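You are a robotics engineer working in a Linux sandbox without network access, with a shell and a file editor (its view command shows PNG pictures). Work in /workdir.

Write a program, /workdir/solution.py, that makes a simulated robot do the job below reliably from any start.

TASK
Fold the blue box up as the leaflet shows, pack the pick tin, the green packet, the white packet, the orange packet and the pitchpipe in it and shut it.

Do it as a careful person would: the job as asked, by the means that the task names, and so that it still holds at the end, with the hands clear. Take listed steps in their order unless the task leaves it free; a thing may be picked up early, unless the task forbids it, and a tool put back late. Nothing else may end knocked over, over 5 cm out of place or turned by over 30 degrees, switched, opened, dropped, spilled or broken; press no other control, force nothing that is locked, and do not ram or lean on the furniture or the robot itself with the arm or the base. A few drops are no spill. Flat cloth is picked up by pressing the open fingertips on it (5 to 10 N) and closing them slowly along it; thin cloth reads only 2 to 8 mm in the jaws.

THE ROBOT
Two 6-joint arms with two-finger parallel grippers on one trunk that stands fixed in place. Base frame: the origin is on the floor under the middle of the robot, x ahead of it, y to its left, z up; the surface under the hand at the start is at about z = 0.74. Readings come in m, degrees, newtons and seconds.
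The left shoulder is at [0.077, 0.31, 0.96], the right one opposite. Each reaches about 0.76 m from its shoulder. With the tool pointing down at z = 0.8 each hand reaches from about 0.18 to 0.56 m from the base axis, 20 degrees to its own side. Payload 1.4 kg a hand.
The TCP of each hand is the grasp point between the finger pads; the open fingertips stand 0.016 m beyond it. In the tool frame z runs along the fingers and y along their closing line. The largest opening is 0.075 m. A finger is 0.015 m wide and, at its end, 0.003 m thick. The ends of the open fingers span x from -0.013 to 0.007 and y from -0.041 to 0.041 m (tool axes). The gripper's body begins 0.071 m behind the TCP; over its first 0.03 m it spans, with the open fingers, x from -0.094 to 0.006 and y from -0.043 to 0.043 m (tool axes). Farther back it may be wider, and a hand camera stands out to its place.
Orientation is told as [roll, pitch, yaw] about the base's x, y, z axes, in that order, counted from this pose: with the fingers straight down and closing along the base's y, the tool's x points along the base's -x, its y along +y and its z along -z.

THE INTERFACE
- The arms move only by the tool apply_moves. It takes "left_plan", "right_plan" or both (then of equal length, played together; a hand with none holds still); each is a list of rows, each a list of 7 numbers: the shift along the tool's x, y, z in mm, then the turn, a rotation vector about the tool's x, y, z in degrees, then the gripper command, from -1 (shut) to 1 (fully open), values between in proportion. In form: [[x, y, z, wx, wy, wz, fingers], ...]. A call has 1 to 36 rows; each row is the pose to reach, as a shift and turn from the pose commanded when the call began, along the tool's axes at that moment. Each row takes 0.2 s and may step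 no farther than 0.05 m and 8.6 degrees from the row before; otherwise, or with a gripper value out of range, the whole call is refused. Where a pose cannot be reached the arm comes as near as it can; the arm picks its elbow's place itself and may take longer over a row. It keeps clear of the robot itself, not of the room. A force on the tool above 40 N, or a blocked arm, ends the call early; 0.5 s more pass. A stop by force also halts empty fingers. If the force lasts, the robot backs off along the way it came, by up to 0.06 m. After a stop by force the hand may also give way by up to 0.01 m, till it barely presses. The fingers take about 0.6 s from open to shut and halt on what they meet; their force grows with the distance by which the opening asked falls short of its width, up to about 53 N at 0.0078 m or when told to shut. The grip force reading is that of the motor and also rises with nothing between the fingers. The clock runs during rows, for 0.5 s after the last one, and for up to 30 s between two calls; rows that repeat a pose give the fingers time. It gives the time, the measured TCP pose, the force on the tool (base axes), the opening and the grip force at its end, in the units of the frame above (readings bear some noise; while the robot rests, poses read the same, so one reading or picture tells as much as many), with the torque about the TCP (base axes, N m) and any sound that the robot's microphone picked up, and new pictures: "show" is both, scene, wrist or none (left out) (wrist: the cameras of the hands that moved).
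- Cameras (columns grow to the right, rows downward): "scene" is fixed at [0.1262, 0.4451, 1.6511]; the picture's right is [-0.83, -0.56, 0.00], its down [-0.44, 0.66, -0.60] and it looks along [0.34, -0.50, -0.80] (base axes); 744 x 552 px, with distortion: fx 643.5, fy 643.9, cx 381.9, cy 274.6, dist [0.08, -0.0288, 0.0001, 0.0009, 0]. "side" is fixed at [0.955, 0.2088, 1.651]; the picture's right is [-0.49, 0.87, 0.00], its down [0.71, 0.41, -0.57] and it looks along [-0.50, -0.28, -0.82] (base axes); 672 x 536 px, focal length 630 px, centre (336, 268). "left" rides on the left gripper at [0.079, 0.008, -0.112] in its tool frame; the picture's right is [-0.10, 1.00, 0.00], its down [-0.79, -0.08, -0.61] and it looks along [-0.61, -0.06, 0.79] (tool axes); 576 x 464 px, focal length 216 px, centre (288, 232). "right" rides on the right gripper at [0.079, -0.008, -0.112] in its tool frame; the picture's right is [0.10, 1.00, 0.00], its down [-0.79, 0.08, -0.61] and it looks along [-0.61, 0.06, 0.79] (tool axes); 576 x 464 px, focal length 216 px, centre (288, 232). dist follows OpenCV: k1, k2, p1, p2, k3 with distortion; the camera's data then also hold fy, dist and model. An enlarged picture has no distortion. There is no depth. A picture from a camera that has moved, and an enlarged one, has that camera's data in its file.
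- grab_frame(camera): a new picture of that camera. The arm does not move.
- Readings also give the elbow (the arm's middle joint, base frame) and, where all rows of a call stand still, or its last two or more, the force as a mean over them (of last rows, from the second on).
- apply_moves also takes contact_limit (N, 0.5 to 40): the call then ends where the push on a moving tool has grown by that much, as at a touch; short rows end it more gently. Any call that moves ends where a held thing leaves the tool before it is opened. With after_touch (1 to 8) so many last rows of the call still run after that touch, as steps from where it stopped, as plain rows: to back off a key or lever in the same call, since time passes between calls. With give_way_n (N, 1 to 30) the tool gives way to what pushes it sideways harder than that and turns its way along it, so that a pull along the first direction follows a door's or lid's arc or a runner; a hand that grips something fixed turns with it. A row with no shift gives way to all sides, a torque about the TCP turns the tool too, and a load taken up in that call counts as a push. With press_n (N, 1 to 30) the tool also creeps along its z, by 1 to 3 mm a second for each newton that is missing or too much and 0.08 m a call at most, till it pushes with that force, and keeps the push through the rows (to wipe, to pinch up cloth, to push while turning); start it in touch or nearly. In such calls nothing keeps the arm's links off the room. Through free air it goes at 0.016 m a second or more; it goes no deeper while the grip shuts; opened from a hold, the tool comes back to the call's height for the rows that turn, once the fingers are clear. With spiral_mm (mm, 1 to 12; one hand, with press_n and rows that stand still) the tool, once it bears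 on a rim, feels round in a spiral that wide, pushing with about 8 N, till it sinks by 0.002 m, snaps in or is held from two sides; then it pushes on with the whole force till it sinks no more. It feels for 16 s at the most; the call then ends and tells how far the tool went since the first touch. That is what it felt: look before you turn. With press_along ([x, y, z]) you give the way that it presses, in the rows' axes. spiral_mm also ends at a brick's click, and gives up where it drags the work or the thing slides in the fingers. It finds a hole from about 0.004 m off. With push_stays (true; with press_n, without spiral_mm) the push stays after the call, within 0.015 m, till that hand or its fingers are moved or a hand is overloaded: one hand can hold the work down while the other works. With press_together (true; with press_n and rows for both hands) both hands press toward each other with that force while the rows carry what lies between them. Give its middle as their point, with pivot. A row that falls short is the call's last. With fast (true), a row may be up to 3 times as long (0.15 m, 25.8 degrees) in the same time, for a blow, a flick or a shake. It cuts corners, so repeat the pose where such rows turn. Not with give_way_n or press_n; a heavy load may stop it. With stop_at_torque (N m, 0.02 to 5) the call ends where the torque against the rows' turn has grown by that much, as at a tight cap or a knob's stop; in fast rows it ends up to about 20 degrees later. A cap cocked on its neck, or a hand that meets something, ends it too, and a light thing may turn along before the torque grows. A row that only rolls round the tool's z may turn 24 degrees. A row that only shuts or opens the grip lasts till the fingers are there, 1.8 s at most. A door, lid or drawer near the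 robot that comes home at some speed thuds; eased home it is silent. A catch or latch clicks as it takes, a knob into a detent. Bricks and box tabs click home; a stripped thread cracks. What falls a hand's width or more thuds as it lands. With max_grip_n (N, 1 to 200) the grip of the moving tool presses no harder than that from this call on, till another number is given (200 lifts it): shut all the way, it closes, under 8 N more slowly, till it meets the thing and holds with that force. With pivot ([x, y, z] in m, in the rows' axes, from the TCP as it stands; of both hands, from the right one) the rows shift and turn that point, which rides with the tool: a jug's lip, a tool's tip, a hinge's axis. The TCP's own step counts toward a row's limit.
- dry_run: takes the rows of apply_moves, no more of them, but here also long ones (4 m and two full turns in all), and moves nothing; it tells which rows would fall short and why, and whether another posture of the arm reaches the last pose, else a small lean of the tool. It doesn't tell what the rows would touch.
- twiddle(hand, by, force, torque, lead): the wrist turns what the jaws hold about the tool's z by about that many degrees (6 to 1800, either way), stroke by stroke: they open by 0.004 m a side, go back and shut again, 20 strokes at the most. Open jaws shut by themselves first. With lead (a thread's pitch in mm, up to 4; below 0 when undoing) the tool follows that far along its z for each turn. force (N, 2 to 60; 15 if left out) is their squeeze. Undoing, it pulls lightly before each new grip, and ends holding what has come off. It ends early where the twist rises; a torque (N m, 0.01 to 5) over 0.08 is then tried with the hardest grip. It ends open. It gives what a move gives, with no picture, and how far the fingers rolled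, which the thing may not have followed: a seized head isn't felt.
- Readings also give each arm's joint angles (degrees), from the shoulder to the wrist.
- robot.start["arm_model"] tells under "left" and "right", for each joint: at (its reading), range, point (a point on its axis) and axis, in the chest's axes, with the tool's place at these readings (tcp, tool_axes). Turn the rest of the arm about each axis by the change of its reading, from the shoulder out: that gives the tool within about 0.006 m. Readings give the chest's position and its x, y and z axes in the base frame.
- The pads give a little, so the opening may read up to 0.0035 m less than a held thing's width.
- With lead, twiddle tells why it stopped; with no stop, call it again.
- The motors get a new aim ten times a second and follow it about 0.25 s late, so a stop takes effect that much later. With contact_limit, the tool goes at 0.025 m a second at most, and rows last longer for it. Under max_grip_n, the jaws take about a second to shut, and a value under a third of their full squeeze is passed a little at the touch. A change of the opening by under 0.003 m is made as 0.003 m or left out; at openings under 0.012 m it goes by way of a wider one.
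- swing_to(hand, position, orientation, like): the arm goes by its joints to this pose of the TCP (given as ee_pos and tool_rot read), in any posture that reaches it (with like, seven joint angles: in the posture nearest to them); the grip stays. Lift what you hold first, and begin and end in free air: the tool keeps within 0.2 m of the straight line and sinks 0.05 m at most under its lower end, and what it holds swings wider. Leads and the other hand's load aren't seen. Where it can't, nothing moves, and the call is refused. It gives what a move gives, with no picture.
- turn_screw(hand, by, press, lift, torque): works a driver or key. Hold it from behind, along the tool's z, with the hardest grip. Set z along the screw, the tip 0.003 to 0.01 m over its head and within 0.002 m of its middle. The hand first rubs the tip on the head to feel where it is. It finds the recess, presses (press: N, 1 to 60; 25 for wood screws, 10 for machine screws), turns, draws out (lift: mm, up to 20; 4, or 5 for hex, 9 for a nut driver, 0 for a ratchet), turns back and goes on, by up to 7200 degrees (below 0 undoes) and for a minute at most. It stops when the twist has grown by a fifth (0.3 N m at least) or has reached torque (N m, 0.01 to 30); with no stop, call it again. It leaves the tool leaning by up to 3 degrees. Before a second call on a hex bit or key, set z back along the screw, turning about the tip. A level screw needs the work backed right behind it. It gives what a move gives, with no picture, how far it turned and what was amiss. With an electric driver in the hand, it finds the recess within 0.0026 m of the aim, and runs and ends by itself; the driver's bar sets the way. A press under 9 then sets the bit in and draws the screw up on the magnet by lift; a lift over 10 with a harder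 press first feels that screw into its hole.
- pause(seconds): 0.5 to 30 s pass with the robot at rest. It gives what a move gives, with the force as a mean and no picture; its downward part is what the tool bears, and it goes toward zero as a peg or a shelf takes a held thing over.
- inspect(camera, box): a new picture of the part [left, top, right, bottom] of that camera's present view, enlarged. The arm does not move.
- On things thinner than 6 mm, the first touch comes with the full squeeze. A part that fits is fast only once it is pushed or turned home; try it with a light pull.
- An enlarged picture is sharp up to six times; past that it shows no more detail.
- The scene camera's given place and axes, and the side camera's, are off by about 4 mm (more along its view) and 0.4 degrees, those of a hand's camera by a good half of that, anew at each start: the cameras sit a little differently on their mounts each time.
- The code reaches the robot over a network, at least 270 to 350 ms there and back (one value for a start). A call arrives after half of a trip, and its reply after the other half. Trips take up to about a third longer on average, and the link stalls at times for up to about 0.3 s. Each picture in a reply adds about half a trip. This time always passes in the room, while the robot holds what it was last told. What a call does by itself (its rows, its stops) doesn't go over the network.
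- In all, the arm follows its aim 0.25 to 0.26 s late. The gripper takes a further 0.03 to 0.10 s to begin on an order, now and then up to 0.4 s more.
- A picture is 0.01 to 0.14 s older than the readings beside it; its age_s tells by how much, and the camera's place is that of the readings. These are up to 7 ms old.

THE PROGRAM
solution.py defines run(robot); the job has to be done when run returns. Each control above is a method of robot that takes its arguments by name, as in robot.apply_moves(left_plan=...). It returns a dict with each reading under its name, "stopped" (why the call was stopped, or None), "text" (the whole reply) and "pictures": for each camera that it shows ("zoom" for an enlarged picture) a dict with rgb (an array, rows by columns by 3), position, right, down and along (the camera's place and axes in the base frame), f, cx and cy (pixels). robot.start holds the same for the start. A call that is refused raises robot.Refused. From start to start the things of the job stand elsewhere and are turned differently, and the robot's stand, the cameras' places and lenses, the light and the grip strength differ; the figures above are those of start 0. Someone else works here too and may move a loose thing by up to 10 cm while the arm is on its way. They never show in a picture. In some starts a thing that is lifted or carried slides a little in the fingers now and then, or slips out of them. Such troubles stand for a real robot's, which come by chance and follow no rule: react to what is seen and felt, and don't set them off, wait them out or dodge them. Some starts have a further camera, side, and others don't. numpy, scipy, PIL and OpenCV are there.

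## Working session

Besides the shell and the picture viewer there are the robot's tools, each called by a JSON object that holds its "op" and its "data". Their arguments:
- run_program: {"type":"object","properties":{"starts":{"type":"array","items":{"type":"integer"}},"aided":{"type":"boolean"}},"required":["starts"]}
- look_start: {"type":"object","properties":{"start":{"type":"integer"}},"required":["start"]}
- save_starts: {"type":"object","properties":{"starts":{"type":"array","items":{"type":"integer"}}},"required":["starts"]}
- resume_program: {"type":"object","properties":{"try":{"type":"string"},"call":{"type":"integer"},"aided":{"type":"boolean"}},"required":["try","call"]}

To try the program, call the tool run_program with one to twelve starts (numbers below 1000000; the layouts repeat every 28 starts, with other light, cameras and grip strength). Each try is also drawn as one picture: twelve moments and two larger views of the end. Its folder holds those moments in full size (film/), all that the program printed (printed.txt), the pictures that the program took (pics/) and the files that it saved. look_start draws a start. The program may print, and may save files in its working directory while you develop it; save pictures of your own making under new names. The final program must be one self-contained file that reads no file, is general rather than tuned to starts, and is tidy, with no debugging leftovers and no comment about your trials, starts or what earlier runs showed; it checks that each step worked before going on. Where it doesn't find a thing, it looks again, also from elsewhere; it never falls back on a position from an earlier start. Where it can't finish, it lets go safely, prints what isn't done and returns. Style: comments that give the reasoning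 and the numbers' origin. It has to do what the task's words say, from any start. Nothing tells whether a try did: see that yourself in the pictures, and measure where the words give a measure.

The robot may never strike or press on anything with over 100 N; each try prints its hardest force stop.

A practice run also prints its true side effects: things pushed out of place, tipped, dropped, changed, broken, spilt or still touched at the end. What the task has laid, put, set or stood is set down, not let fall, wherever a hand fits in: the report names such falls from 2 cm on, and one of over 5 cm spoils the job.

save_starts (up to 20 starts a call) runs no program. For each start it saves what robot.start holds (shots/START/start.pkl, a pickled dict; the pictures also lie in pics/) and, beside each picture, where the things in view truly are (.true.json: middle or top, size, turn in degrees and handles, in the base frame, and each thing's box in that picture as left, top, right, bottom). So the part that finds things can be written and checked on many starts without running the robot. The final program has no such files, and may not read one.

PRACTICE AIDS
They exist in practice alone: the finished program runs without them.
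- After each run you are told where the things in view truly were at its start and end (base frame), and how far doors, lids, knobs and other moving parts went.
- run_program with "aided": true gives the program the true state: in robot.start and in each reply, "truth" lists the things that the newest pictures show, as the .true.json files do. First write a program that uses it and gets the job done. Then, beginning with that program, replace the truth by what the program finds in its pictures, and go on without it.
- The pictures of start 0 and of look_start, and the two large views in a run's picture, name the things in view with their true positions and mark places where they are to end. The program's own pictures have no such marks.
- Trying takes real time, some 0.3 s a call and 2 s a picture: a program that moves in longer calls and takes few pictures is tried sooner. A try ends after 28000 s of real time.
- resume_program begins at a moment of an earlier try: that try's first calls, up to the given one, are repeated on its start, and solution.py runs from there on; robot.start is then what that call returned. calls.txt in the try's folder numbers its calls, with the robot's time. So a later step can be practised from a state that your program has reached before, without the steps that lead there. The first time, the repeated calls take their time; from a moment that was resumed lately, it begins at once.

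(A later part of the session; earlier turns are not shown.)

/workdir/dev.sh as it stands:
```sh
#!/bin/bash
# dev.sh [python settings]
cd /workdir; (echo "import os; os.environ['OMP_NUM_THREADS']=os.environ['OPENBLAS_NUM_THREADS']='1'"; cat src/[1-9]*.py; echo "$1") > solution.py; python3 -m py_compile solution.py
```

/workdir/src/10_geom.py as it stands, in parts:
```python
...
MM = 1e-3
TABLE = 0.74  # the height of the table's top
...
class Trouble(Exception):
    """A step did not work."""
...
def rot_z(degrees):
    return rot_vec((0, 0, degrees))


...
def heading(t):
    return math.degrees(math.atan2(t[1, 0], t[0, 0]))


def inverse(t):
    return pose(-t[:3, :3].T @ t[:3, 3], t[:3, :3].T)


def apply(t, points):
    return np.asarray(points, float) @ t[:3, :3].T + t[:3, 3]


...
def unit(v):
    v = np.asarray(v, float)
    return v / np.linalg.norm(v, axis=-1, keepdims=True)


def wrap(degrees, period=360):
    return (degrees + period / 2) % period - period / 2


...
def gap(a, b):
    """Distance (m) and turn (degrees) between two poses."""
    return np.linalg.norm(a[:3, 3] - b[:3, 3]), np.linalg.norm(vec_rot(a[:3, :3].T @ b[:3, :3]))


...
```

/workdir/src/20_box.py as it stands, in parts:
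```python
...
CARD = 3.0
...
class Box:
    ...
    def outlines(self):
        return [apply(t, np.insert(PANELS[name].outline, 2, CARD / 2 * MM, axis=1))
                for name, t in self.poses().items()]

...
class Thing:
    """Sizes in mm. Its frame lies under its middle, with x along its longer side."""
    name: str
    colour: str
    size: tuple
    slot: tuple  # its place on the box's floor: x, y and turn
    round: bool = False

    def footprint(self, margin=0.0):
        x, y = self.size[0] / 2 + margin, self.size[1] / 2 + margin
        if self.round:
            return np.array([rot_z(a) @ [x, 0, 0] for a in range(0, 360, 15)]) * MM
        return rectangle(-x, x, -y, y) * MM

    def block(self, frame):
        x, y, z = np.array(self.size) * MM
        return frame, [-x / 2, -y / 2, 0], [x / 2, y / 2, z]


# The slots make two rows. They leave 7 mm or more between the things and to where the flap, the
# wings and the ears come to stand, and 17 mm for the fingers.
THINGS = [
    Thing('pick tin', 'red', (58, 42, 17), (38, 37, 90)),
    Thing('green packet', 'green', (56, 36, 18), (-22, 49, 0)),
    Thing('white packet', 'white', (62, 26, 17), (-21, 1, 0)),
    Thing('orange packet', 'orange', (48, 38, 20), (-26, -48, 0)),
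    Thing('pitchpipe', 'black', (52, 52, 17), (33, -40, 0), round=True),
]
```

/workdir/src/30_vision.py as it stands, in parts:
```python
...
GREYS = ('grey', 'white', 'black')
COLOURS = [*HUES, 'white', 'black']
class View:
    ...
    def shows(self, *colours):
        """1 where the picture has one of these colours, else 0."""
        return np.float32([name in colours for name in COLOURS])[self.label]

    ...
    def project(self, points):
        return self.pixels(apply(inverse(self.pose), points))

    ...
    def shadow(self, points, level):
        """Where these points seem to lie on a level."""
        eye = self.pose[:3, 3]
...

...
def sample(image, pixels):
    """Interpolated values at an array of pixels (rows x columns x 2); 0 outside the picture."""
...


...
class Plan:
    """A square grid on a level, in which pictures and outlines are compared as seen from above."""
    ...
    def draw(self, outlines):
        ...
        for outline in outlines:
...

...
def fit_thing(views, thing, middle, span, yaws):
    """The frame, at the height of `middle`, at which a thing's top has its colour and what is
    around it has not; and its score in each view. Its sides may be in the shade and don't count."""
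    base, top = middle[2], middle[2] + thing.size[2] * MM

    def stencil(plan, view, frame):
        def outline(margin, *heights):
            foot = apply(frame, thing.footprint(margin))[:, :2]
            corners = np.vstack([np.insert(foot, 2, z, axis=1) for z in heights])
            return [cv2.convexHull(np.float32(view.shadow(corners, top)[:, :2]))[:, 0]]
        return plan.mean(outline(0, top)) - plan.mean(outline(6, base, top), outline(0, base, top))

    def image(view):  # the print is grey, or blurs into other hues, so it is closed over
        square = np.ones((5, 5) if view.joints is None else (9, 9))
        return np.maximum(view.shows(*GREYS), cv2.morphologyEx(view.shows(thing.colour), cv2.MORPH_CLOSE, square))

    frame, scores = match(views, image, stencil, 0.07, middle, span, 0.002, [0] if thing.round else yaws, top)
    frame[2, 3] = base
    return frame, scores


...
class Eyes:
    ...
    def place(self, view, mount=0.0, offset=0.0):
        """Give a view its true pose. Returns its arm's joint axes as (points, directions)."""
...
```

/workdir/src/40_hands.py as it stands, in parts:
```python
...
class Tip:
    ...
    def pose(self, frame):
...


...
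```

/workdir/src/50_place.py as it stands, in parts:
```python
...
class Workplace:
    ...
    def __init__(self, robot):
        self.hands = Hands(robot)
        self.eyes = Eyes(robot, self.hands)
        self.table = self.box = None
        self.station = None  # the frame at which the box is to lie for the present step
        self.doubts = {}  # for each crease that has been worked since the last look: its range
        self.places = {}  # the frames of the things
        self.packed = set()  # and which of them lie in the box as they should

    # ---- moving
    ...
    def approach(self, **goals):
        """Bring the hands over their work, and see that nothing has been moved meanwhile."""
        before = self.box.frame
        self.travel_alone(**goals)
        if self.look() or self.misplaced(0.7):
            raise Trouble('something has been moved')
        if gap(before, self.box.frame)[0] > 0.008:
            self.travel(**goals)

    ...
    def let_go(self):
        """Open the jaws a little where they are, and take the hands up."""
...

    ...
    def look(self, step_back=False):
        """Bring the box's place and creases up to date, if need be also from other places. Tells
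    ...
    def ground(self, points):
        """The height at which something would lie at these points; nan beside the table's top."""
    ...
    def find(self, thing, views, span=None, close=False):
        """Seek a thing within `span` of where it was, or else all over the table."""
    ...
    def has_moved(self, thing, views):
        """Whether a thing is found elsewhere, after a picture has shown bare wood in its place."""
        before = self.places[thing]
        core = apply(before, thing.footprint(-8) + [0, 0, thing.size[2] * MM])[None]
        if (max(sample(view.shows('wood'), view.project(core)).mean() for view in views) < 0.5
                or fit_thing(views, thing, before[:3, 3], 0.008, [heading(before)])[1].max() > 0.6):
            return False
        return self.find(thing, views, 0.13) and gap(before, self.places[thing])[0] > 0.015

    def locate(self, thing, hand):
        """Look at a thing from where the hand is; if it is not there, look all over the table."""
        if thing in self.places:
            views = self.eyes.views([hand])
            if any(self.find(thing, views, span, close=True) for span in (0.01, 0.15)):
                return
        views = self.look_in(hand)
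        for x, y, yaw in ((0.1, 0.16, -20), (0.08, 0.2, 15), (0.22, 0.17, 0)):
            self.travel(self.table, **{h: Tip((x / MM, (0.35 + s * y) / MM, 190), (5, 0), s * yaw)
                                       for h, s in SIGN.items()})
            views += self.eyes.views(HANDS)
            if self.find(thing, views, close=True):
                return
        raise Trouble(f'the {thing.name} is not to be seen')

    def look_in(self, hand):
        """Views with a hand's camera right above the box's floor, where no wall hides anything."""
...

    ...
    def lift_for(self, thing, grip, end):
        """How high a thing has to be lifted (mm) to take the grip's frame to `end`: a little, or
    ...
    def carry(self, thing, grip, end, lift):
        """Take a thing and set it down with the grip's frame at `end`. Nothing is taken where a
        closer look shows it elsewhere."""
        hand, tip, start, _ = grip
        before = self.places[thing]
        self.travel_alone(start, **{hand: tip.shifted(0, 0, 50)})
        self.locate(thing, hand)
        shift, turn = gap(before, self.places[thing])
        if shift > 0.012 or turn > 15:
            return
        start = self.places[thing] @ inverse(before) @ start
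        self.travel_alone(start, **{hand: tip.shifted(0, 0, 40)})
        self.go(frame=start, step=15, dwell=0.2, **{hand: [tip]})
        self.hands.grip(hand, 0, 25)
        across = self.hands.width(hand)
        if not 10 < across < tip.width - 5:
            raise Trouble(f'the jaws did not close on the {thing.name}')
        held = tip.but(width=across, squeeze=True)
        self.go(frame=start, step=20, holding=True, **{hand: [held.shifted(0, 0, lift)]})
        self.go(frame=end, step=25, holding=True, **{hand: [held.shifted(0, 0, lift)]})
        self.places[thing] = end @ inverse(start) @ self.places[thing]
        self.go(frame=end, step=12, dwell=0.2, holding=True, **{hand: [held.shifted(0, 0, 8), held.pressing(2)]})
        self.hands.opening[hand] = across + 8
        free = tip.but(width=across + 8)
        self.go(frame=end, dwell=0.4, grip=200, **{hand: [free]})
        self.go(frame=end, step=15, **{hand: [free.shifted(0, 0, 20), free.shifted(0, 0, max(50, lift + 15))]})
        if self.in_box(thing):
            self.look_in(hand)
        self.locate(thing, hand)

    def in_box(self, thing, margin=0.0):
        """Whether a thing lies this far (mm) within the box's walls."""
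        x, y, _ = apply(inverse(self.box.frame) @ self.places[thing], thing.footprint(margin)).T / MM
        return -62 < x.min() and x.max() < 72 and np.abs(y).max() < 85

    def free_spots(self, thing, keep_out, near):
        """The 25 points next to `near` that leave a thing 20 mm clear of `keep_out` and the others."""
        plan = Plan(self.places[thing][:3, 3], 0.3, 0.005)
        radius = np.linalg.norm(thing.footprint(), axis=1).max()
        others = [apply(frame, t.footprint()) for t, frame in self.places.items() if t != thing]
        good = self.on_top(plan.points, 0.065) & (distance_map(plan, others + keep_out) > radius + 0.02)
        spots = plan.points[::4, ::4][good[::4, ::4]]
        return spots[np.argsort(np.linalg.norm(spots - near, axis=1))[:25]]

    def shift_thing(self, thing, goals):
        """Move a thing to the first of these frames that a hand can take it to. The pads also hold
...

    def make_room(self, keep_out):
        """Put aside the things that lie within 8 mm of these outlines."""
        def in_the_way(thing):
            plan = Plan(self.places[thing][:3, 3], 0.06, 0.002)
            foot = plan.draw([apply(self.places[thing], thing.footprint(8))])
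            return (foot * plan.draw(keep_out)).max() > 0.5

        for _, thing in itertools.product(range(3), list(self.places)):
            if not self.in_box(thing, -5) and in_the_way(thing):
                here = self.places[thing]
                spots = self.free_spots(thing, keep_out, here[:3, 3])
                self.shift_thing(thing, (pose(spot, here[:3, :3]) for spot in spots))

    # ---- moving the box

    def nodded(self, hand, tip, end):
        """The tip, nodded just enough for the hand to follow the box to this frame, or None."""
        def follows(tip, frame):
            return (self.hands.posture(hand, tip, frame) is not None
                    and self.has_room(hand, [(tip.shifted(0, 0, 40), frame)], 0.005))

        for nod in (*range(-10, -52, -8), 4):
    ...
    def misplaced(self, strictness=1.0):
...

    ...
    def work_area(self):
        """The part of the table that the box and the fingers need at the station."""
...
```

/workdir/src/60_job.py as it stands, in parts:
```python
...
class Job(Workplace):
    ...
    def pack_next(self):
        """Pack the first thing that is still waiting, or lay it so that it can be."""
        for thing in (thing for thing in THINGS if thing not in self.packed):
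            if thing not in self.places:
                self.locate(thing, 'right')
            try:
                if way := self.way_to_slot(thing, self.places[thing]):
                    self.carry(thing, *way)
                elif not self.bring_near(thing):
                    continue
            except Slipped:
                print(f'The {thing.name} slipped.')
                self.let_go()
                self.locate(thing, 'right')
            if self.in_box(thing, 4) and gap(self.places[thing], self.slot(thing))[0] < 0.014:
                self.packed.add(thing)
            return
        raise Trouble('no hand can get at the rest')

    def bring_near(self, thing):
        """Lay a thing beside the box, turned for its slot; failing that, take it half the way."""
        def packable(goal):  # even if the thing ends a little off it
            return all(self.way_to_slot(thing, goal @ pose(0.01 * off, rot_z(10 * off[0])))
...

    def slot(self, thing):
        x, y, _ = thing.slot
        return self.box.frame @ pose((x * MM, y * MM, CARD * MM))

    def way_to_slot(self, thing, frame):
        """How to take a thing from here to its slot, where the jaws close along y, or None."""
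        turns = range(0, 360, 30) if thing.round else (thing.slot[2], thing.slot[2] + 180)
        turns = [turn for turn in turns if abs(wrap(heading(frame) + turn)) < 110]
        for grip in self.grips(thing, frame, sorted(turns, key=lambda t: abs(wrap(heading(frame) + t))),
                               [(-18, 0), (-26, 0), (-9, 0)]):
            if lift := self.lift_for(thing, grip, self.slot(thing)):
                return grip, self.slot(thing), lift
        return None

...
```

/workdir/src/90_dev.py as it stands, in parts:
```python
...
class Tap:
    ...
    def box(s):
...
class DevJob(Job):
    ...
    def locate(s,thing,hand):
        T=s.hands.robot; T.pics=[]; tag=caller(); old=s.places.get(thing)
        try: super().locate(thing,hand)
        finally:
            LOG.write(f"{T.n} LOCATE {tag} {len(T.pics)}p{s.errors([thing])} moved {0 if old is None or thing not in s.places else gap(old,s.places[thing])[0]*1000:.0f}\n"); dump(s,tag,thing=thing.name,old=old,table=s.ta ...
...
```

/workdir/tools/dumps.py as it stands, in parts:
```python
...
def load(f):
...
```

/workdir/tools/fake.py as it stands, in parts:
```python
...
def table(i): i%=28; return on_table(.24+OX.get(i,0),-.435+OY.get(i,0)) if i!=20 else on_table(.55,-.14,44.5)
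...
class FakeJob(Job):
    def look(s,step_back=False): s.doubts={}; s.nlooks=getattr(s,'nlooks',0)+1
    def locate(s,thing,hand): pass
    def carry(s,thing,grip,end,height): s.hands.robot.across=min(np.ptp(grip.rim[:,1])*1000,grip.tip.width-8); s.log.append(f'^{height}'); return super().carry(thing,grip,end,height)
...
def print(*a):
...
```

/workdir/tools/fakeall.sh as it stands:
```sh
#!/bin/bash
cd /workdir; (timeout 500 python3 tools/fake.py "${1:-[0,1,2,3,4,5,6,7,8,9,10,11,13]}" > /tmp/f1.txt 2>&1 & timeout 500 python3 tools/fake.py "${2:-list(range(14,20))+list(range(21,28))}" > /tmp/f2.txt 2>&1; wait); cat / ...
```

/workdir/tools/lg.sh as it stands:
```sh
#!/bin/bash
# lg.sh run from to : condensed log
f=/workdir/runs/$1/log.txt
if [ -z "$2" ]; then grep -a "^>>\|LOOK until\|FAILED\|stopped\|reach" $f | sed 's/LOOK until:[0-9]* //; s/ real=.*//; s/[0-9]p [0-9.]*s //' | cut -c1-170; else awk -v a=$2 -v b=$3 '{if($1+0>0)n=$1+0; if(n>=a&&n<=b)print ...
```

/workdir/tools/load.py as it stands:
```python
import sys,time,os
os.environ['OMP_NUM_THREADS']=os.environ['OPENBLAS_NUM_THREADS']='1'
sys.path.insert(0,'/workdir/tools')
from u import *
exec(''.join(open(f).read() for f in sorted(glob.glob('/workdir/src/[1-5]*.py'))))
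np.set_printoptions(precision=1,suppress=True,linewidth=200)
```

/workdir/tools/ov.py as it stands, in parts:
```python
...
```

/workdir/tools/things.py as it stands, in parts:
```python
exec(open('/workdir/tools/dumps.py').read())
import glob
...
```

```bash
cd /workdir; cat tools/dumps.py; RAW=1 R=1.5 S=500 python3 tools/ov.py 081_start0 181
```

```text
exec(open('/workdir/tools/load.py').read().replace('[1-5]','[1-6]'))
class Stub:
    def __init__(s,d):
        s.start={**d['pics'][0][1],**d['model']}; s.start['pictures']={c:0 for c in d['mount']}
def load(f):
    d=pickle.load(open(f,'rb')); R=Stub(d); W=Job(R); views=[]
    for k in W.eyes.errors: W.eyes.errors[k]+=d['offset'][k[0]] if isinstance(k,tuple) else d['mount'][k]
    if 'cov' in d: W.eyes.covariance=d['cov']
    for c,r in d['pics']:
        p=dict(r['pictures'][c]); p['rgb']=cv2.imdecode(p['rgb'],1); W.hands.reply=r
        R.grab_frame=lambda camera:{'pictures':{c:p}}
        v=W.eyes.view(c); v.rgb=p['rgb']; views.append(v)
    W.box=Box(*d['result']); W.table=d.get('table')
    return d,W,views
def overlay(v,box,k=1,colour=(255,255,0)):
    im=cv2.resize(v.rgb,None,fx=k,fy=k,interpolation=cv2.INTER_CUBIC)
    for o in box.outlines():
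        pts=np.vstack([np.linspace(a,b,8) for a,b in zip(o,np.roll(o,-1,0))]); loc=apply(inverse(v.pose),pts); uv=((v.pixels(loc)+.5)*k-.5)
        for i in range(len(uv)-1):
            if loc[i,2]>.02 and loc[i+1,2]>.02: cv2.line(im,tuple(np.int32(uv[i]*16)),tuple(np.int32(uv[i+1]*16)),colour,1,cv2.LINE_AA,4)
    return im[:,:,::-1].copy()
```

View /workdir/v/a.png

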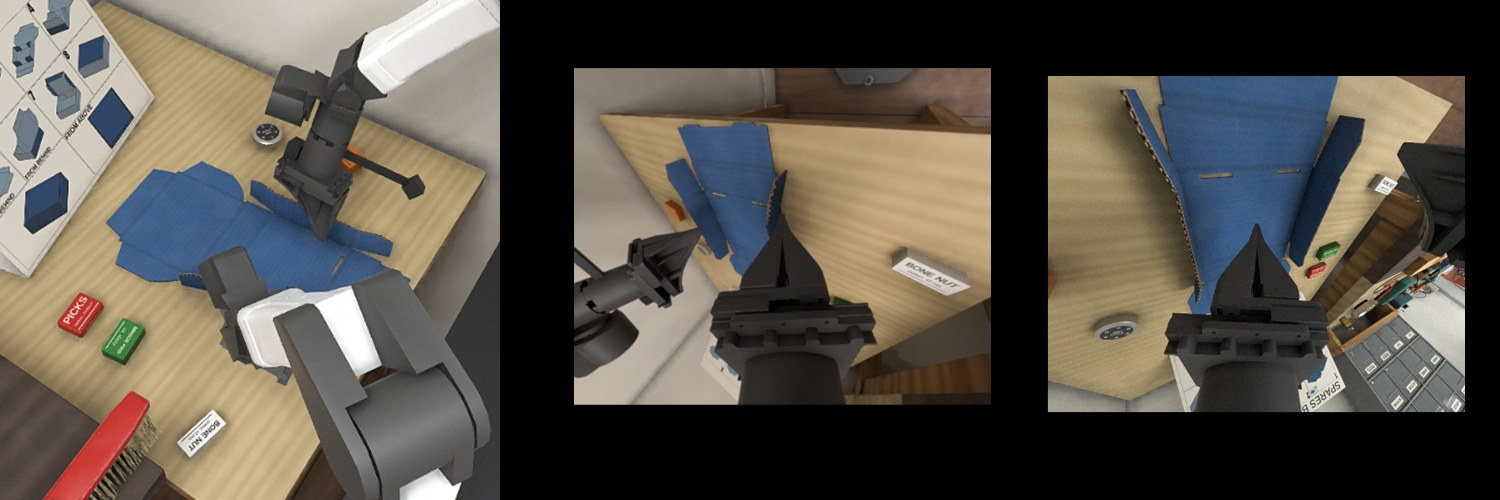

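```bash
cd /workdir; cat > /tmp/t1.py <<'P'
exec(open('/workdir/tools/dumps.py').read())
d,W,views=load('runs/081_start0/look181.pkl'); S=pickle.load(open(glob.glob('runs/081_start0/state_177*')[0],'rb')); W.table=S['table']
W.places={t:S['places'][t.name] for t in THINGS}; th=THINGS[3]; b=W.places[th]
core=apply(b,th.footprint(-8)+[0,0,th.size[2]*MM])[None]
for v in views: print(v.camera,v.project(core)[0].round(),[COLOURS[int(x)] for x in sample(np.float32(v.label),v.project(core).round())[0]])
print(fit_thing(views,th,b[:3,3],.008,[heading(b)])[1].round(2).tolist()); W.find(th,views,.13); n=W.places[th]; print((n-b)[:2,3]*1000,fit_thing(views,th,n[:3,3],.004,[heading(n)])[1].round(2).tolist())
P
python3 /tmp/t1.py
```

```text
scene [[458. 216.]
 [470. 226.]
 [478. 220.]
 [467. 210.]] ['black', 'orange', 'planks', 'wood']
left [[140. 207.]
 [135. 195.]
 [126. 189.]
 [132. 201.]] ['wood', 'wood', 'wood', 'wood']
right [[ -31.  303.]
 [ -47.  272.]
 [-114.  275.]
 [ -89.  308.]] ['wood', 'wood', 'wood', 'wood']
[0.10000000149011612, 0.1899999976158142, 0.009999999776482582]
[-16.  36.] [0.05000000074505806, 0.7200000286102295, 0.0]
```

```bash
cd /workdir; python3 - <<'P'
import sys; sys.path.insert(0,'tools'); from sub import sub
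sub('50_place.py',[
("""        \"\"\"Whether a thing is found elsewhere, after a picture has shown bare wood in its place.\"\"\"
        before = self.places[thing]
""","""        \"\"\"Whether a thing is found elsewhere, after a picture has shown bare wood in its place. Views
        flatter than 37 degrees don't count: their errors are drawn out far along the table.\"\"\"
        before = self.places[thing]
        views = [v for v in views if v.joints is None or unit(v.pose[:3, 3] - before[:3, 3])[2] > 0.6]
"""),
("        if self.look() or self.misplaced(0.7):","        if self.look() and self.things_on(self.work_area()) or self.misplaced(0.7):"),
(("    def make_room(self, keep_out):","    # ---- moving the box"),'''    def things_on(self, outlines):
        """The things outside the box that lie within 8 mm of these outlines."""
        def touches(thing, frame):
            plan = Plan(frame[:3, 3], 0.06, 0.002)
            return (plan.draw([apply(frame, thing.footprint(8))]) * plan.draw(outlines)).max() > 0.5

        return [t for t, frame in self.places.items() if not self.in_box(t, -5) and touches(t, frame)]

    def make_room(self, keep_out):
        for _ in range(3):
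            for thing in self.things_on(keep_out):
                here = self.places[thing]
                spots = self.free_spots(thing, keep_out, here[:3, 3])
                self.shift_thing(thing, (pose(spot, here[:3, :3]) for spot in spots))

''')])
P
tools/lg.sh 081_start7 385 440 200 | grep -av "^[0-9]* \(look_in\|carry:13[01]\)\|LOOK" | cut -c1-150 | head -50; grep -a "LOCATE" runs/081_start{7,13}/log.txt runs/078_start4/log.txt| cut -d: -f2- | cut -c1-80 | paste - - | column -t | cut -c1-160
```

```text
388 LOCATE carry:1309 3p pick :(7,-5)1 moved 8
392 carry:1321 l(-60,211,62)w57F(0,-1,-3) box(0,-1,1)-0/0 
393 carry:1322 l(38,38,68)w57F(-5,6,-1) box(0,-1,1)-0/0 
394 carry:1324 l(39,40,12)w57F(-2,4,6) box(2,1,1)-2/0 lbe:84 back:18 
395 carry:1327 l(39,38,10)w65F(-2,3,1) box(2,2,1)-2/0 
396 carry:1328 l(40,38,80)w65F(-2,4,-1) box(2,2,1)-2/0 
403 LOCATE carry:1331 3p pick :(3,-1)1 moved 10
410 LOCATE carry:1309 3p green:(8,-4)-4 moved 6
414 carry:1321 l(167,262,60)w35F(1,1,-1) box(0,-1,1)-0/0 
415 carry:1322 l(-22,49,66)w35F(-3,3,0) box(0,-1,1)-0/0 
416 carry:1324 l(-25,49,12)w35F(-1,0,8) box(0,-1,1)-0/0 
417 carry:1327 l(-25,50,10)w43F(-2,3,1) box(-1,1,1)-1/0 
418 carry:1328 l(-23,48,78)w43F(0,1,-2) box(-1,1,1)-1/0 
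425 LOCATE carry:1331 3p green:(1,-1)0 moved 3
432 LOCATE carry:1309 3p white:(4,-6)2 moved 2
436 carry:1321 l(82,254,26)w61F(0,-1,-3) box(-0,-1,1)-1/0 
437 carry:1322 l(16,182,27)w61F(1,-1,-2) box(-0,-1,1)-1/0 
438 carry:1324 l(12,182,14)w61F(-3,4,3) box(-0,-1,1)-1/0 
439 carry:1327 l(14,181,14)w69F(-2,3,1) box(-0,-1,1)-1/0 
440 carry:1328 l(13,182,62)w69F(3,-3,-2) box(-0,-1,1)-1/0 bash: column: command not found
```

```bash
cd /workdir; grep -ah "LOCATE" runs/081_start{7,13}/log.txt runs/078_start4/log.txt runs/081_start{1,2,3,9,12}/log.txt | sed 's/LOCATE carry:13//; s/ [0-9]*p / /' | paste - - - - | cut -c1-170; sed -n '/^385/,/^392/p' runs/081_start7/log.txt | cut -c1-140; RAW=1 R=1.0 S=480 C='[0,0.08,0]' python3 tools/ov.py 081_start7 388 403
```

```text
38 09 pick :(2,-1)0 moved 3	49 31 pick :(-2,-3)1 moved 4	53 09 green:(-1,-2)4 moved 3	64 31 green:(1,-6)2 moved 4
68 09 white:(3,-2)2 moved 0	79 31 white:(3,-4)2 moved 2	388 09 pick :(7,-5)1 moved 8	403 31 pick :(3,-1)1 moved 10
410 09 green:(8,-4)-4 moved 6	425 31 green:(1,-1)0 moved 3	432 09 white:(4,-6)2 moved 2	443 31 white:(2,-3)1 moved 2
450 09 white:(2,-3)1 moved 0	465 31 white:(0,1)3 moved 2	472 09 orang:(-2,-3)2 moved 3	483 31 orang:(0,-2)1 moved 2
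490 09 orang:(0,0)1 moved 2	505 31 orang:(-1,-1)3 moved 1	512 09 pitch:(-1,-2)0 moved 4	523 31 pitch:(1,-3)0 moved 4
530 09 pitch:(1,-3)0 moved 0	545 31 pitch:(0,-2)0 moved 3	27 09 green:(4,-2)2 moved 4	37 31 green:(5,-1)1 moved 3
411 09 pick :(8,-0)1 moved 6	424 31 pick :(4,3)1 moved 3	429 09 green:(9,1)1 moved 4	439 31 green:(6,3)3 moved 4
444 09 green:(6,5)3 moved 2	457 31 green:(2,7)1 moved 3	462 09 white:(6,-1)0 moved 2	293 09 pick :(2,1)1 moved 2
304 31 pick :(-1,-4)1 moved 4	311 09 pick :(-1,-2)7 moved 2	326 31 pick :(0,1)4 moved 6	333 09 green:(-1,-0)0 moved 4
348 31 green:(-1,0)-1 moved 2	355 09 white:(0,-1)0 moved 2	370 31 white:(1,-0)-1 moved 3	377 09 orang:(-1,-2)2 moved 4
392 31 orang:(1,-2)-1 moved 4	399 09 pitch:(0,-0)0 moved 3	414 31 pitch:(2,-1)0 moved 4	29 09 white:(1,-1)2 moved 2
40 31 white:(2,-2)-1 moved 6	27 09 pick :(7,-3)-1 moved 3	37 31 pick :(9,-1)0 moved 2	40 09 green:(6,-6)0 moved 8
50 31 green:(7,-8)1 moved 0	53 09 white:(-3,-4)3 moved 6	63 31 white:(-4,-8)2 moved 10	33 09 white:(2,-1)3 moved 2
43 31 white:(4,0)1 moved 4	33 09 white:(-2,-1)-3 moved 3	43 31 white:(-1,1)-1 moved 3	38 09 white:(-7,1)-3 moved 4
49 31 white:(-6,-0)-1 moved 2	53 09 orang:(1,-0)-1 moved 2	64 31 orang:(4,-0)-1 moved 6	68 09 pitch:(3,-4)0 moved 3
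79 31 pitch:(5,-2)0 moved 2	83 09 pick :(-1,-2)-5 moved 4	94 31 pick :(-7,1)-2 moved 4	
385 carry:1308 l(-53,209,55)w75F(3,-2,-2) box(0,-1,1)-0/0 
388 LOCATE carry:1309 3p pick :(7,-5)1 moved 8
389 carry:1314 l(-61,212,46)w75F(3,-2,-2) box(0,-1,1)-0/0 
390 carry:1315 l(-62,210,7)w75F(0,1,1) box(0,-1,1)-0/0 
391 carry:1316 l(-61,211,7)w57F(0,0,1) box(0,-1,1)-0/0 
392 carry:1321 l(-60,211,62)w57F(0,-1,-3) box(0,-1,1)-0/0 
```

View /workdir/v/a.png

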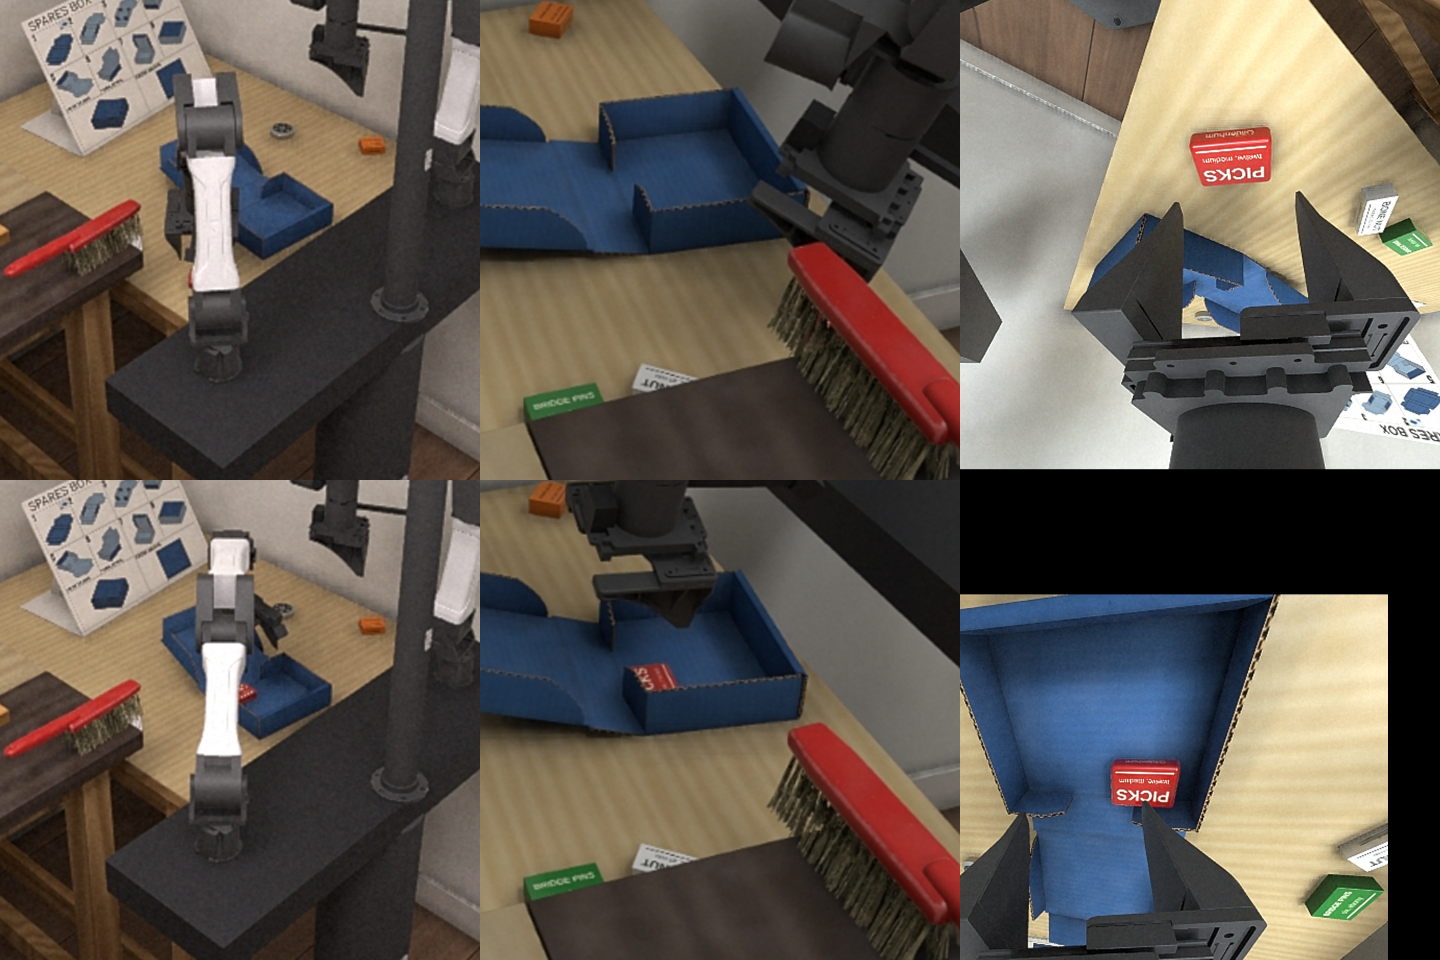

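```bash
cd /workdir; cat > /tmp/t2.py <<'P'
exec(open('/workdir/tools/dumps.py').read())
N={t.name:t for t in THINGS}
for run in ('081_start7','081_start13','078_start4'):
  for f in sorted(glob.glob(f'runs/{run}/look*.pkl')):
    if 'thing' not in pickle.load(open(f,'rb')): continue
    d,W,views=load(f); th=N[d['thing']]; v=views[-1]; t=d['truth'][th.name]; c=np.array(t['centre']); old=d['old']; base=TABLE+(.003 if W.ground(c[None])[0]>.741 else 0)
    fr,sc=fit_thing([v],th,[*old[:2,3],base],.02,heading(old)+np.arange(-12,13,3)); top=fr[:3,3]+[0,0,th.size[2]*MM]; out=[]
    for dz in range(-14,15,2):
        m=v.shadow(top[None],top[2]+dz*MM)[0]-[0,0,th.size[2]*MM]
        g,s=fit_thing([v],th,m,.004,[heading(fr)]); out.append((s[0],dz,g))
    s,dz,g=max(out,key=lambda o:o[0]); u=unit((top-v.pose[:3,3])[:2])
    print(run[-2:],f[-7:-4],d['tag'][-2:],th.name[:5],v.camera[0],f'dz{dz:3d} score {sc[0]:.2f}->{s:.2f} along err {(c-fr[:3,3])[:2]@u*1000:.0f} -> {(c-g[:3,3])[:2]@u*1000:.0f}',end=' | ' if d['tag'].endswith('09') else '\n')
P
python3 /tmp/t2.py
```

```text
t7 038 09 pick  r dz -6 score 0.79->0.81 along err -2 -> -7 | t7 049 31 pick  r dz -6 score 0.91->0.93 along err -7 -> -12
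t7 053 09 green r dz -2 score 0.89->0.90 along err -7 -> -12 | t7 064 31 green r dz  4 score 0.78->0.81 along err -4 -> 2
t7 068 09 white l dz -6 score 0.91->0.92 along err 3 -> 2 | t7 079 31 white l dz -2 score 0.93->0.93 along err 1 -> 1
t7 388 09 pick  l dz-14 score 0.89->0.95 along err 9 -> -5 | t7 403 31 pick  l dz -2 score 0.86->0.86 along err 3 -> 1
t7 410 09 green l dz -2 score 0.90->0.90 along err 8 -> 6 | t7 425 31 green l dz -6 score 0.91->0.92 along err -0 -> -1
t7 432 09 white l dz -2 score 0.92->0.93 along err -6 -> -9 | t7 443 31 white l dz -2 score 0.91->0.92 along err -5 -> -8
t7 450 09 white l dz -4 score 0.92->0.92 along err 4 -> 1 | t7 465 31 white l dz -4 score 0.92->0.93 along err 1 -> -0
t7 472 09 orang r dz -6 score 0.90->0.93 along err -3 -> -5 | t7 483 31 orang r dz -8 score 0.89->0.92 along err -2 -> -3
t7 490 09 orang r dz -2 score 0.91->0.92 along err -1 -> -3 | t7 505 31 orang r dz-12 score 0.83->0.85 along err 2 -> 0
t7 512 09 pitch r dz-10 score 0.89->0.94 along err -2 -> -11 | t7 523 31 pitch r dz-10 score 0.87->0.95 along err -0 -> -8
t7 530 09 pitch r dz-10 score 0.87->0.94 along err 2 -> -8 | t7 545 31 pitch r dz -2 score 0.82->0.82 along err 0 -> -0
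13 027 09 green l dz -6 score 0.91->0.94 along err 14 -> 12 | 13 037 31 green l dz -8 score 0.91->0.94 along err 13 -> 9
13 411 09 pick  l dz-10 score 0.83->0.90 along err 6 -> -3 | 13 424 31 pick  l dz -4 score 0.84->0.85 along err -10 -> -12
13 429 09 green l dz-10 score 0.89->0.94 along err -3 -> -7 | 13 439 31 green l dz-10 score 0.86->0.90 along err -9 -> -14
13 444 09 green l dz -8 score 0.90->0.91 along err -10 -> -20 | 13 457 31 green l dz -4 score 0.90->0.90 along err -12 -> -15
13 462 09 white l dz -4 score 0.90->0.91 along err -13 -> -19 | t4 293 09 pick  l dz -8 score 0.79->0.83 along err 7 -> -4 | t4 304 31 pick  l dz-10 score 0.79->0.85 along err 11 -> -2
t4 311 09 pick  l dz-14 score 0.74->0.83 along err 9 -> -4 | t4 326 31 pick  l dz  2 score 0.81->0.81 along err 1 -> 2
t4 333 09 green l dz -8 score 0.88->0.91 along err 2 -> -7 | t4 348 31 green l dz  4 score 0.89->0.90 along err 2 -> 2
t4 355 09 white l dz -6 score 0.90->0.92 along err 1 -> -7 | t4 370 31 white l dz  6 score 0.89->0.90 along err 1 -> 2
t4 377 09 orang r dz -6 score 0.89->0.91 along err 1 -> -6 | t4 392 31 orang r dz-12 score 0.83->0.86 along err 2 -> -2
t4 399 09 pitch r dz-10 score 0.85->0.95 along err 3 -> -5 | t4 414 31 pitch r dz -6 score 0.84->0.85 along err 2 -> 0
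```

```bash
cd /workdir; cat > /tmp/t3.py <<'P'
exec(open('/workdir/tools/dumps.py').read())
N={t.name:t for t in THINGS}; ims=[]
for f in ('081_start7/look388','081_start13/look411','078_start4/look311','081_start7/look410','081_start7/look530'):
    d,W,views=load(f'runs/{f}.pkl'); th=N[d['thing']]; v=views[-1]; old=d['old']
    fr,sc=fit_thing([v],th,[*old[:2,3],TABLE],.02,heading(old)+np.arange(-12,13,3)); c=v.project(fr[:3,3]+[0,0,.01]); k=3
    M=np.float32([[k,0,150-k*c[0]],[0,k,150-k*c[1]]]); a=cv2.warpAffine(v.rgb[:,:,::-1].copy(),M,(300,300),flags=cv2.INTER_CUBIC)
    m=np.maximum(v.shows(*GREYS), cv2.morphologyEx(v.shows(th.colour), cv2.MORPH_CLOSE, np.ones((9,9)))); b=cv2.cvtColor(np.uint8(cv2.warpAffine(m,M,(300,300))*200),cv2.COLOR_GRAY2BGR)
    for im in (a,b):
        for z in (0,th.size[2]): cv2.polylines(im,[np.int32(v.project(apply(fr,th.footprint()+[0,0,z*MM]))*k+M[:,2])],True,(255,255,0),1)
    ims.append(np.vstack([a,b]))
cv2.imwrite('v/a.png',np.hstack(ims))
print([ (t['name'],t.get('size')) for t in d['truth'].values() if t['name'] in N])
P
python3 /tmp/t3.py
```

```text
[('pick tin', [0.058, 0.042, 0.017]), ('green packet', [0.056, 0.036, 0.018]), ('white packet', [0.062, 0.026, 0.017]), ('orange packet', [0.048, 0.038, 0.02]), ('pitchpipe', [0.052, 0.052, 0.017])]
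```

View /workdir/v/a.png

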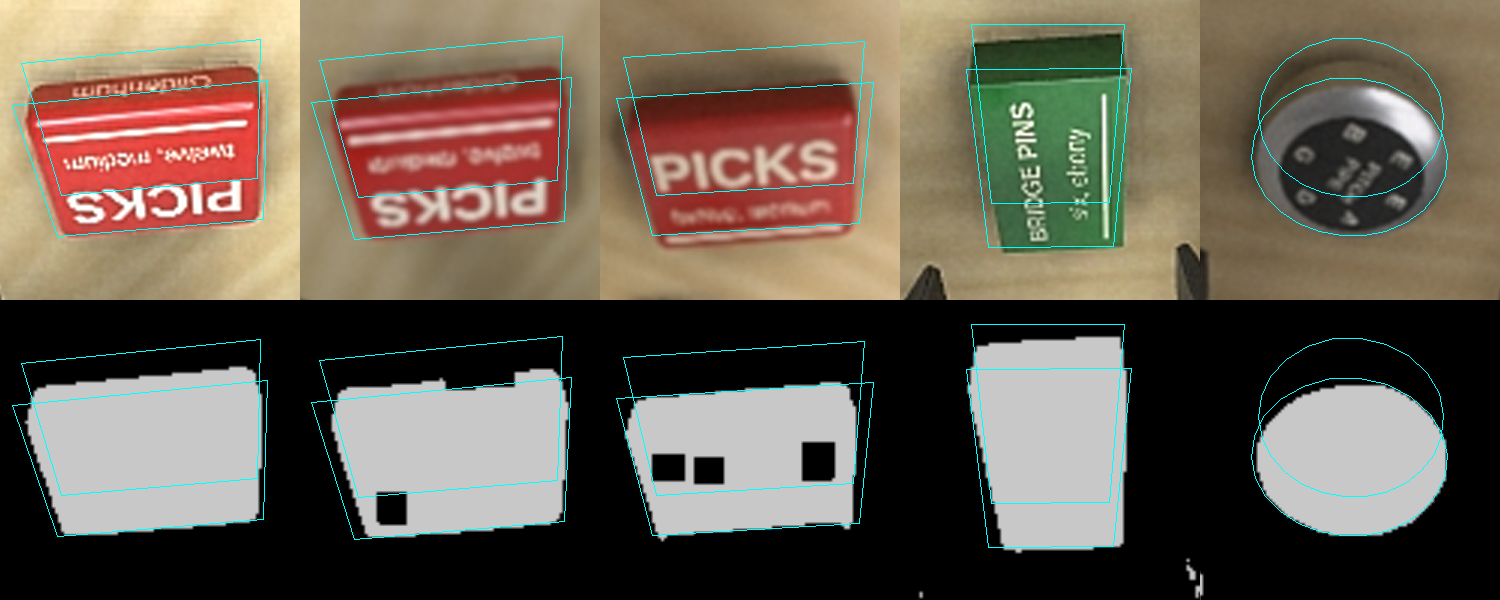

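```bash
cd /workdir; python3 - <<'P'
import sys; sys.path.insert(0,'tools'); from sub import sub
sub('20_box.py',[
("    round: bool = False\n","    bevel: float = 0.0  # with rounded edges, its outline is that of a thing this much lower\n    round: bool = False\n"),
("(38, 37, 90)),","(38, 37, 90), 4.5),"),("(33, -40, 0), round=True)","(33, -40, 0), 2.5, round=True)"),
("# The slots make two rows.","# The part of the floor (mm, low and high corner) that the flap, the wings and the ears leave free.\nFREE_FLOOR = np.array([(-58.5, -76.5), (66.5, 76.5)])\n# The slots make two rows."),
("They leave 7 mm or more between the things and to where the flap, the\n# wings and the ears come to stand, and 17 mm for the fingers.","They leave 6 mm or more between the things and to that part's edge, and\n# 17 mm for the fingers."),
])
sub('30_vision.py',[("base, top = middle[2], middle[2] + thing.size[2] * MM","base, top = middle[2], middle[2] + (thing.size[2] - thing.bevel) * MM")])
sub('50_place.py',[
(("    def in_box(self, thing, margin=0.0):","    def free_spots"),'''    def extent(self, thing):
        """The low and the high corner of a thing in the box's frame (mm)."""
        rim = apply(inverse(self.box.frame) @ self.places[thing], thing.footprint())[:, :2] / MM
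        return np.array([rim.min(0), rim.max(0)])

    def in_box(self, thing, slack=14.0):
        """Whether a thing lies within the free part of the floor, or at most this far (mm) beyond it."""
        low, high = self.extent(thing) - FREE_FLOOR
        return max(*-low, high[0] - 5, high[1]) < slack  # the back ears give way by 5 mm

'''),
("not self.in_box(t, -5) and touches","not self.in_box(t) and touches"),
("""        if self.in_box(thing):
            self.look_in(hand)
        self.locate(thing, hand)
""","""        self.locate(thing, hand)
"""),
("            views = self.eyes.views([hand])\n            if any(self.find","            views = self.look_in(hand) if self.in_box(thing) and look_in else self.eyes.views([hand])\n            if any(self.find"),
("def locate(self, thing, hand):","def locate(self, thing, hand, look_in=True):"),
("""        self.locate(thing, hand)
        shift, turn = gap(before""","""        self.locate(thing, hand, look_in=False)
        shift, turn = gap(before"""),
])
sub('60_job.py',[
(("            try:\n                if way := self.way_to_slot","        raise Trouble('no hand can get at the rest')"),'''            try:
                if way := self.way_to_slot(thing, self.places[thing]):
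                    self.carry(thing, *way)
                elif not self.in_box(thing) and not self.bring_near(thing):
                    continue
            except Slipped:
                print(f'The {thing.name} slipped.')
                self.let_go()
                self.locate(thing, 'right')
            # One that lies in the box, but not quite clear of the wings or the flap, is laid once more.
            if self.in_box(thing, 14 if thing in self.laid else 0) and gap(self.places[thing], self.slot(thing))[0] < 0.02:
                self.packed.add(thing)
            elif self.in_box(thing):
                self.laid.add(thing)
            return
'''),
(("    def slot(self, thing):","    def way_to_slot"),'''    def slot(self, thing):
        """A thing's place on the floor, moved by up to 6 mm where a neighbour lies off its own."""
        def room(shift):
            low, high = nominal + shift - half, nominal + shift + half
            gaps = [(np.maximum(low - other[1], other[0] - high) - (0, 9)).max()  # 9 mm for a finger
                    for other in map(self.extent, self.packed)]
            return min(6, *gaps, *(low - FREE_FLOOR[0]), *(FREE_FLOOR[1] - high)) - 0.1 * np.abs(shift).sum()

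        nominal, half = np.array(thing.slot[:2]), (thing.footprint() @ rot_z(thing.slot[2])).max(0)[:2] / MM
        x, y = nominal + max(itertools.product(range(-6, 7, 2), repeat=2), key=room)
        return self.box.frame @ pose((x * MM, y * MM, CARD * MM))

'''),
("""        turns = [turn for turn in turns if abs(wrap(heading(frame) + turn)) < 110]
""","""        turns, slot = [turn for turn in turns if abs(wrap(heading(frame) + turn)) < 110], self.slot(thing)
"""),
("""self.lift_for(thing, grip, self.slot(thing)):
                return grip, self.slot(thing), lift""","""self.lift_for(thing, grip, slot):
                return grip, slot, lift"""),
])
sub('50_place.py',[("        self.packed = set()  # and which of them lie in the box as they should\n","        self.laid, self.packed = set(), set()  # which of them have been put in the box, and are done with\n")])
sub('90_dev.py',[("def locate(s,thing,hand):","def locate(s,thing,hand,**k):"),("super().locate(thing,hand)","super().locate(thing,hand,**k)")])
P
sed -i 's/def locate(s,thing,hand): pass/def locate(s,thing,hand,look_in=True): look_in and s.in_box(thing) and s.look_in(hand)/' tools/fake.py; tools/fakeall.sh '[4,1]' '[7,2]' | cut -c1-300
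for r in 0 9 12 13; do grep -a "prise" runs/081_start$r/log.txt | grep -av LOOK | awk '{print}' | sed -E 's/^([0-9]+) prise:[0-9]+/\1/; s/box\(.*\/[0-9]+//' | cut -c1-60 > /tmp/p$r.txt; done; head -45 /tmp/p0.txt | paste - - - | cut -c1-200
```

```text
4 0 0 544s 197 5 T12 ^15 pi:100 ^57 ^57 ^57 ^57 ^57 | tour*/hands:16 drag/hands:24 sweep*/hands:20 turn_ear/hands:23 carry/beam:10 swing_lid/hands:10 tuck_flap/hands:8 tuck_flap/beam:14
1 -0.05 -0.05 568s 206 6 T8 ^15 wh:85 ^26 pi:141 ^57 ^57 ^57 ^57 ^57 | reach_for_box*/hands:20 bear/hands:12 bear/beam:4 carry/beam:13 drag/hands:22 drag/beam:3 prise*/hands:15 turn_ear/hands:21 fork_flap*/hands:24 swing_lid*/hands:21 swing_lid/hands:10 tuck_flap/hands:8 tuck_flap/beam:14
7 0 -0.1 630s 234 10 T12 ^15 pi:80 ^26 gr:200 ^15 wh:72 ^57 ^57 ^15 wh:100 ^57 ^15 or:161 ^57 ^57 | carry*/brush:6 carry/hands:12 carry/beam:13 carry/bench:6 carry/brush:3 sweep/brush:4 turn_ear/hands:19 turn_ear/ease left:-6 fork_flap*/brush:6 fork_flap/hands:24 sweep/ease left:-6 swing_lid/hands:1
2 0.05 -0.05 625s 234 9 T8 ^15 pi:126 ^15 gr:45 ^15 wh:40 ^15 pi:100 ^57 ^57 ^15 wh:261 ^57 ^57 ^57 | carry/brush:-1 sweep/brush:7 turn_ear/hands:21 lock_front/hands:25 fork_flap*/hands:24 fork_flap/hands:25 sweep/ease left:-6 swing_lid/hands:10 tuck_flap/hands:8
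99 r(-2,105,65)w74F(-3,-2,0)  	102 r(-0,105,19)w74F(2,2,2)  	103 r(-1,100,1)w74F(4,6,18)  
104 r(-1,99,1)w64F(3,5,17)  	105 r(0,83,8)w17F(0,0,8)  ls:19 	106 r(-2,96,35)w72F(0,1,-2)  
107 r(-0,96,82)w72F(-6,-3,1)  	122 r(1,-103,71)w74F(-1,1,2)  	125 r(1,-102,21)w74F(0,-1,1)  
126 r(-3,-100,0)w74F(-1,-1,16)  	127 r(-3,-101,0)w65F(1,-3,16)  	128 r(-6,-82,8)w6F(0,-1,3)  
129 r(-0,-94,35)w72F(0,1,-1)  	130 r(-1,-95,79)w72F(5,2,-1)  	133 r(-1,-105,69)w72F(5,0,-1)  
136 r(0,-104,20)w72F(0,0,3)  	137 r(-4,-99,0)w72F(1,0,16)  	138 r(-4,-100,0)w67F(3,-2,15)  
139 r(-6,-83,8)w4F(2,2,0)  	140 r(-0,-94,35)w72F(4,3,-2)  	141 r(-0,-96,80)w72F(2,2,0)  
144 r(-1,-105,69)w72F(4,1,0)  	147 r(1,-105,21)w72F(0,0,1)  	148 r(-3,-100,0)w72F(1,-2,14)  
149 r(-3,-100,0)w67F(3,-2,14)  	150 r(-7,-82,7)w0F(-4,-3,2)  	151 r(-1,-93,33)w72F(0,0,-3)  
152 r(0,-95,80)w72F(6,2,0)  	155 r(-1,-105,69)w72F(1,1,0)  	158 r(0,-104,20)w72F(-1,-1,1)  
159 r(-3,-100,0)w72F(-2,-1,15)  	160 r(-3,-101,0)w66F(3,-3,16)  	161 r(-8,-83,7)w4F(-5,-3,2)  rs:20 
162 r(-1,-94,34)w72F(1,2,-2)  	163 r(0,-96,79)w72F(6,2,-2)  	
```

```bash
cd /workdir; ./dev.sh "STOP=None"
```

```text
(no output)
```

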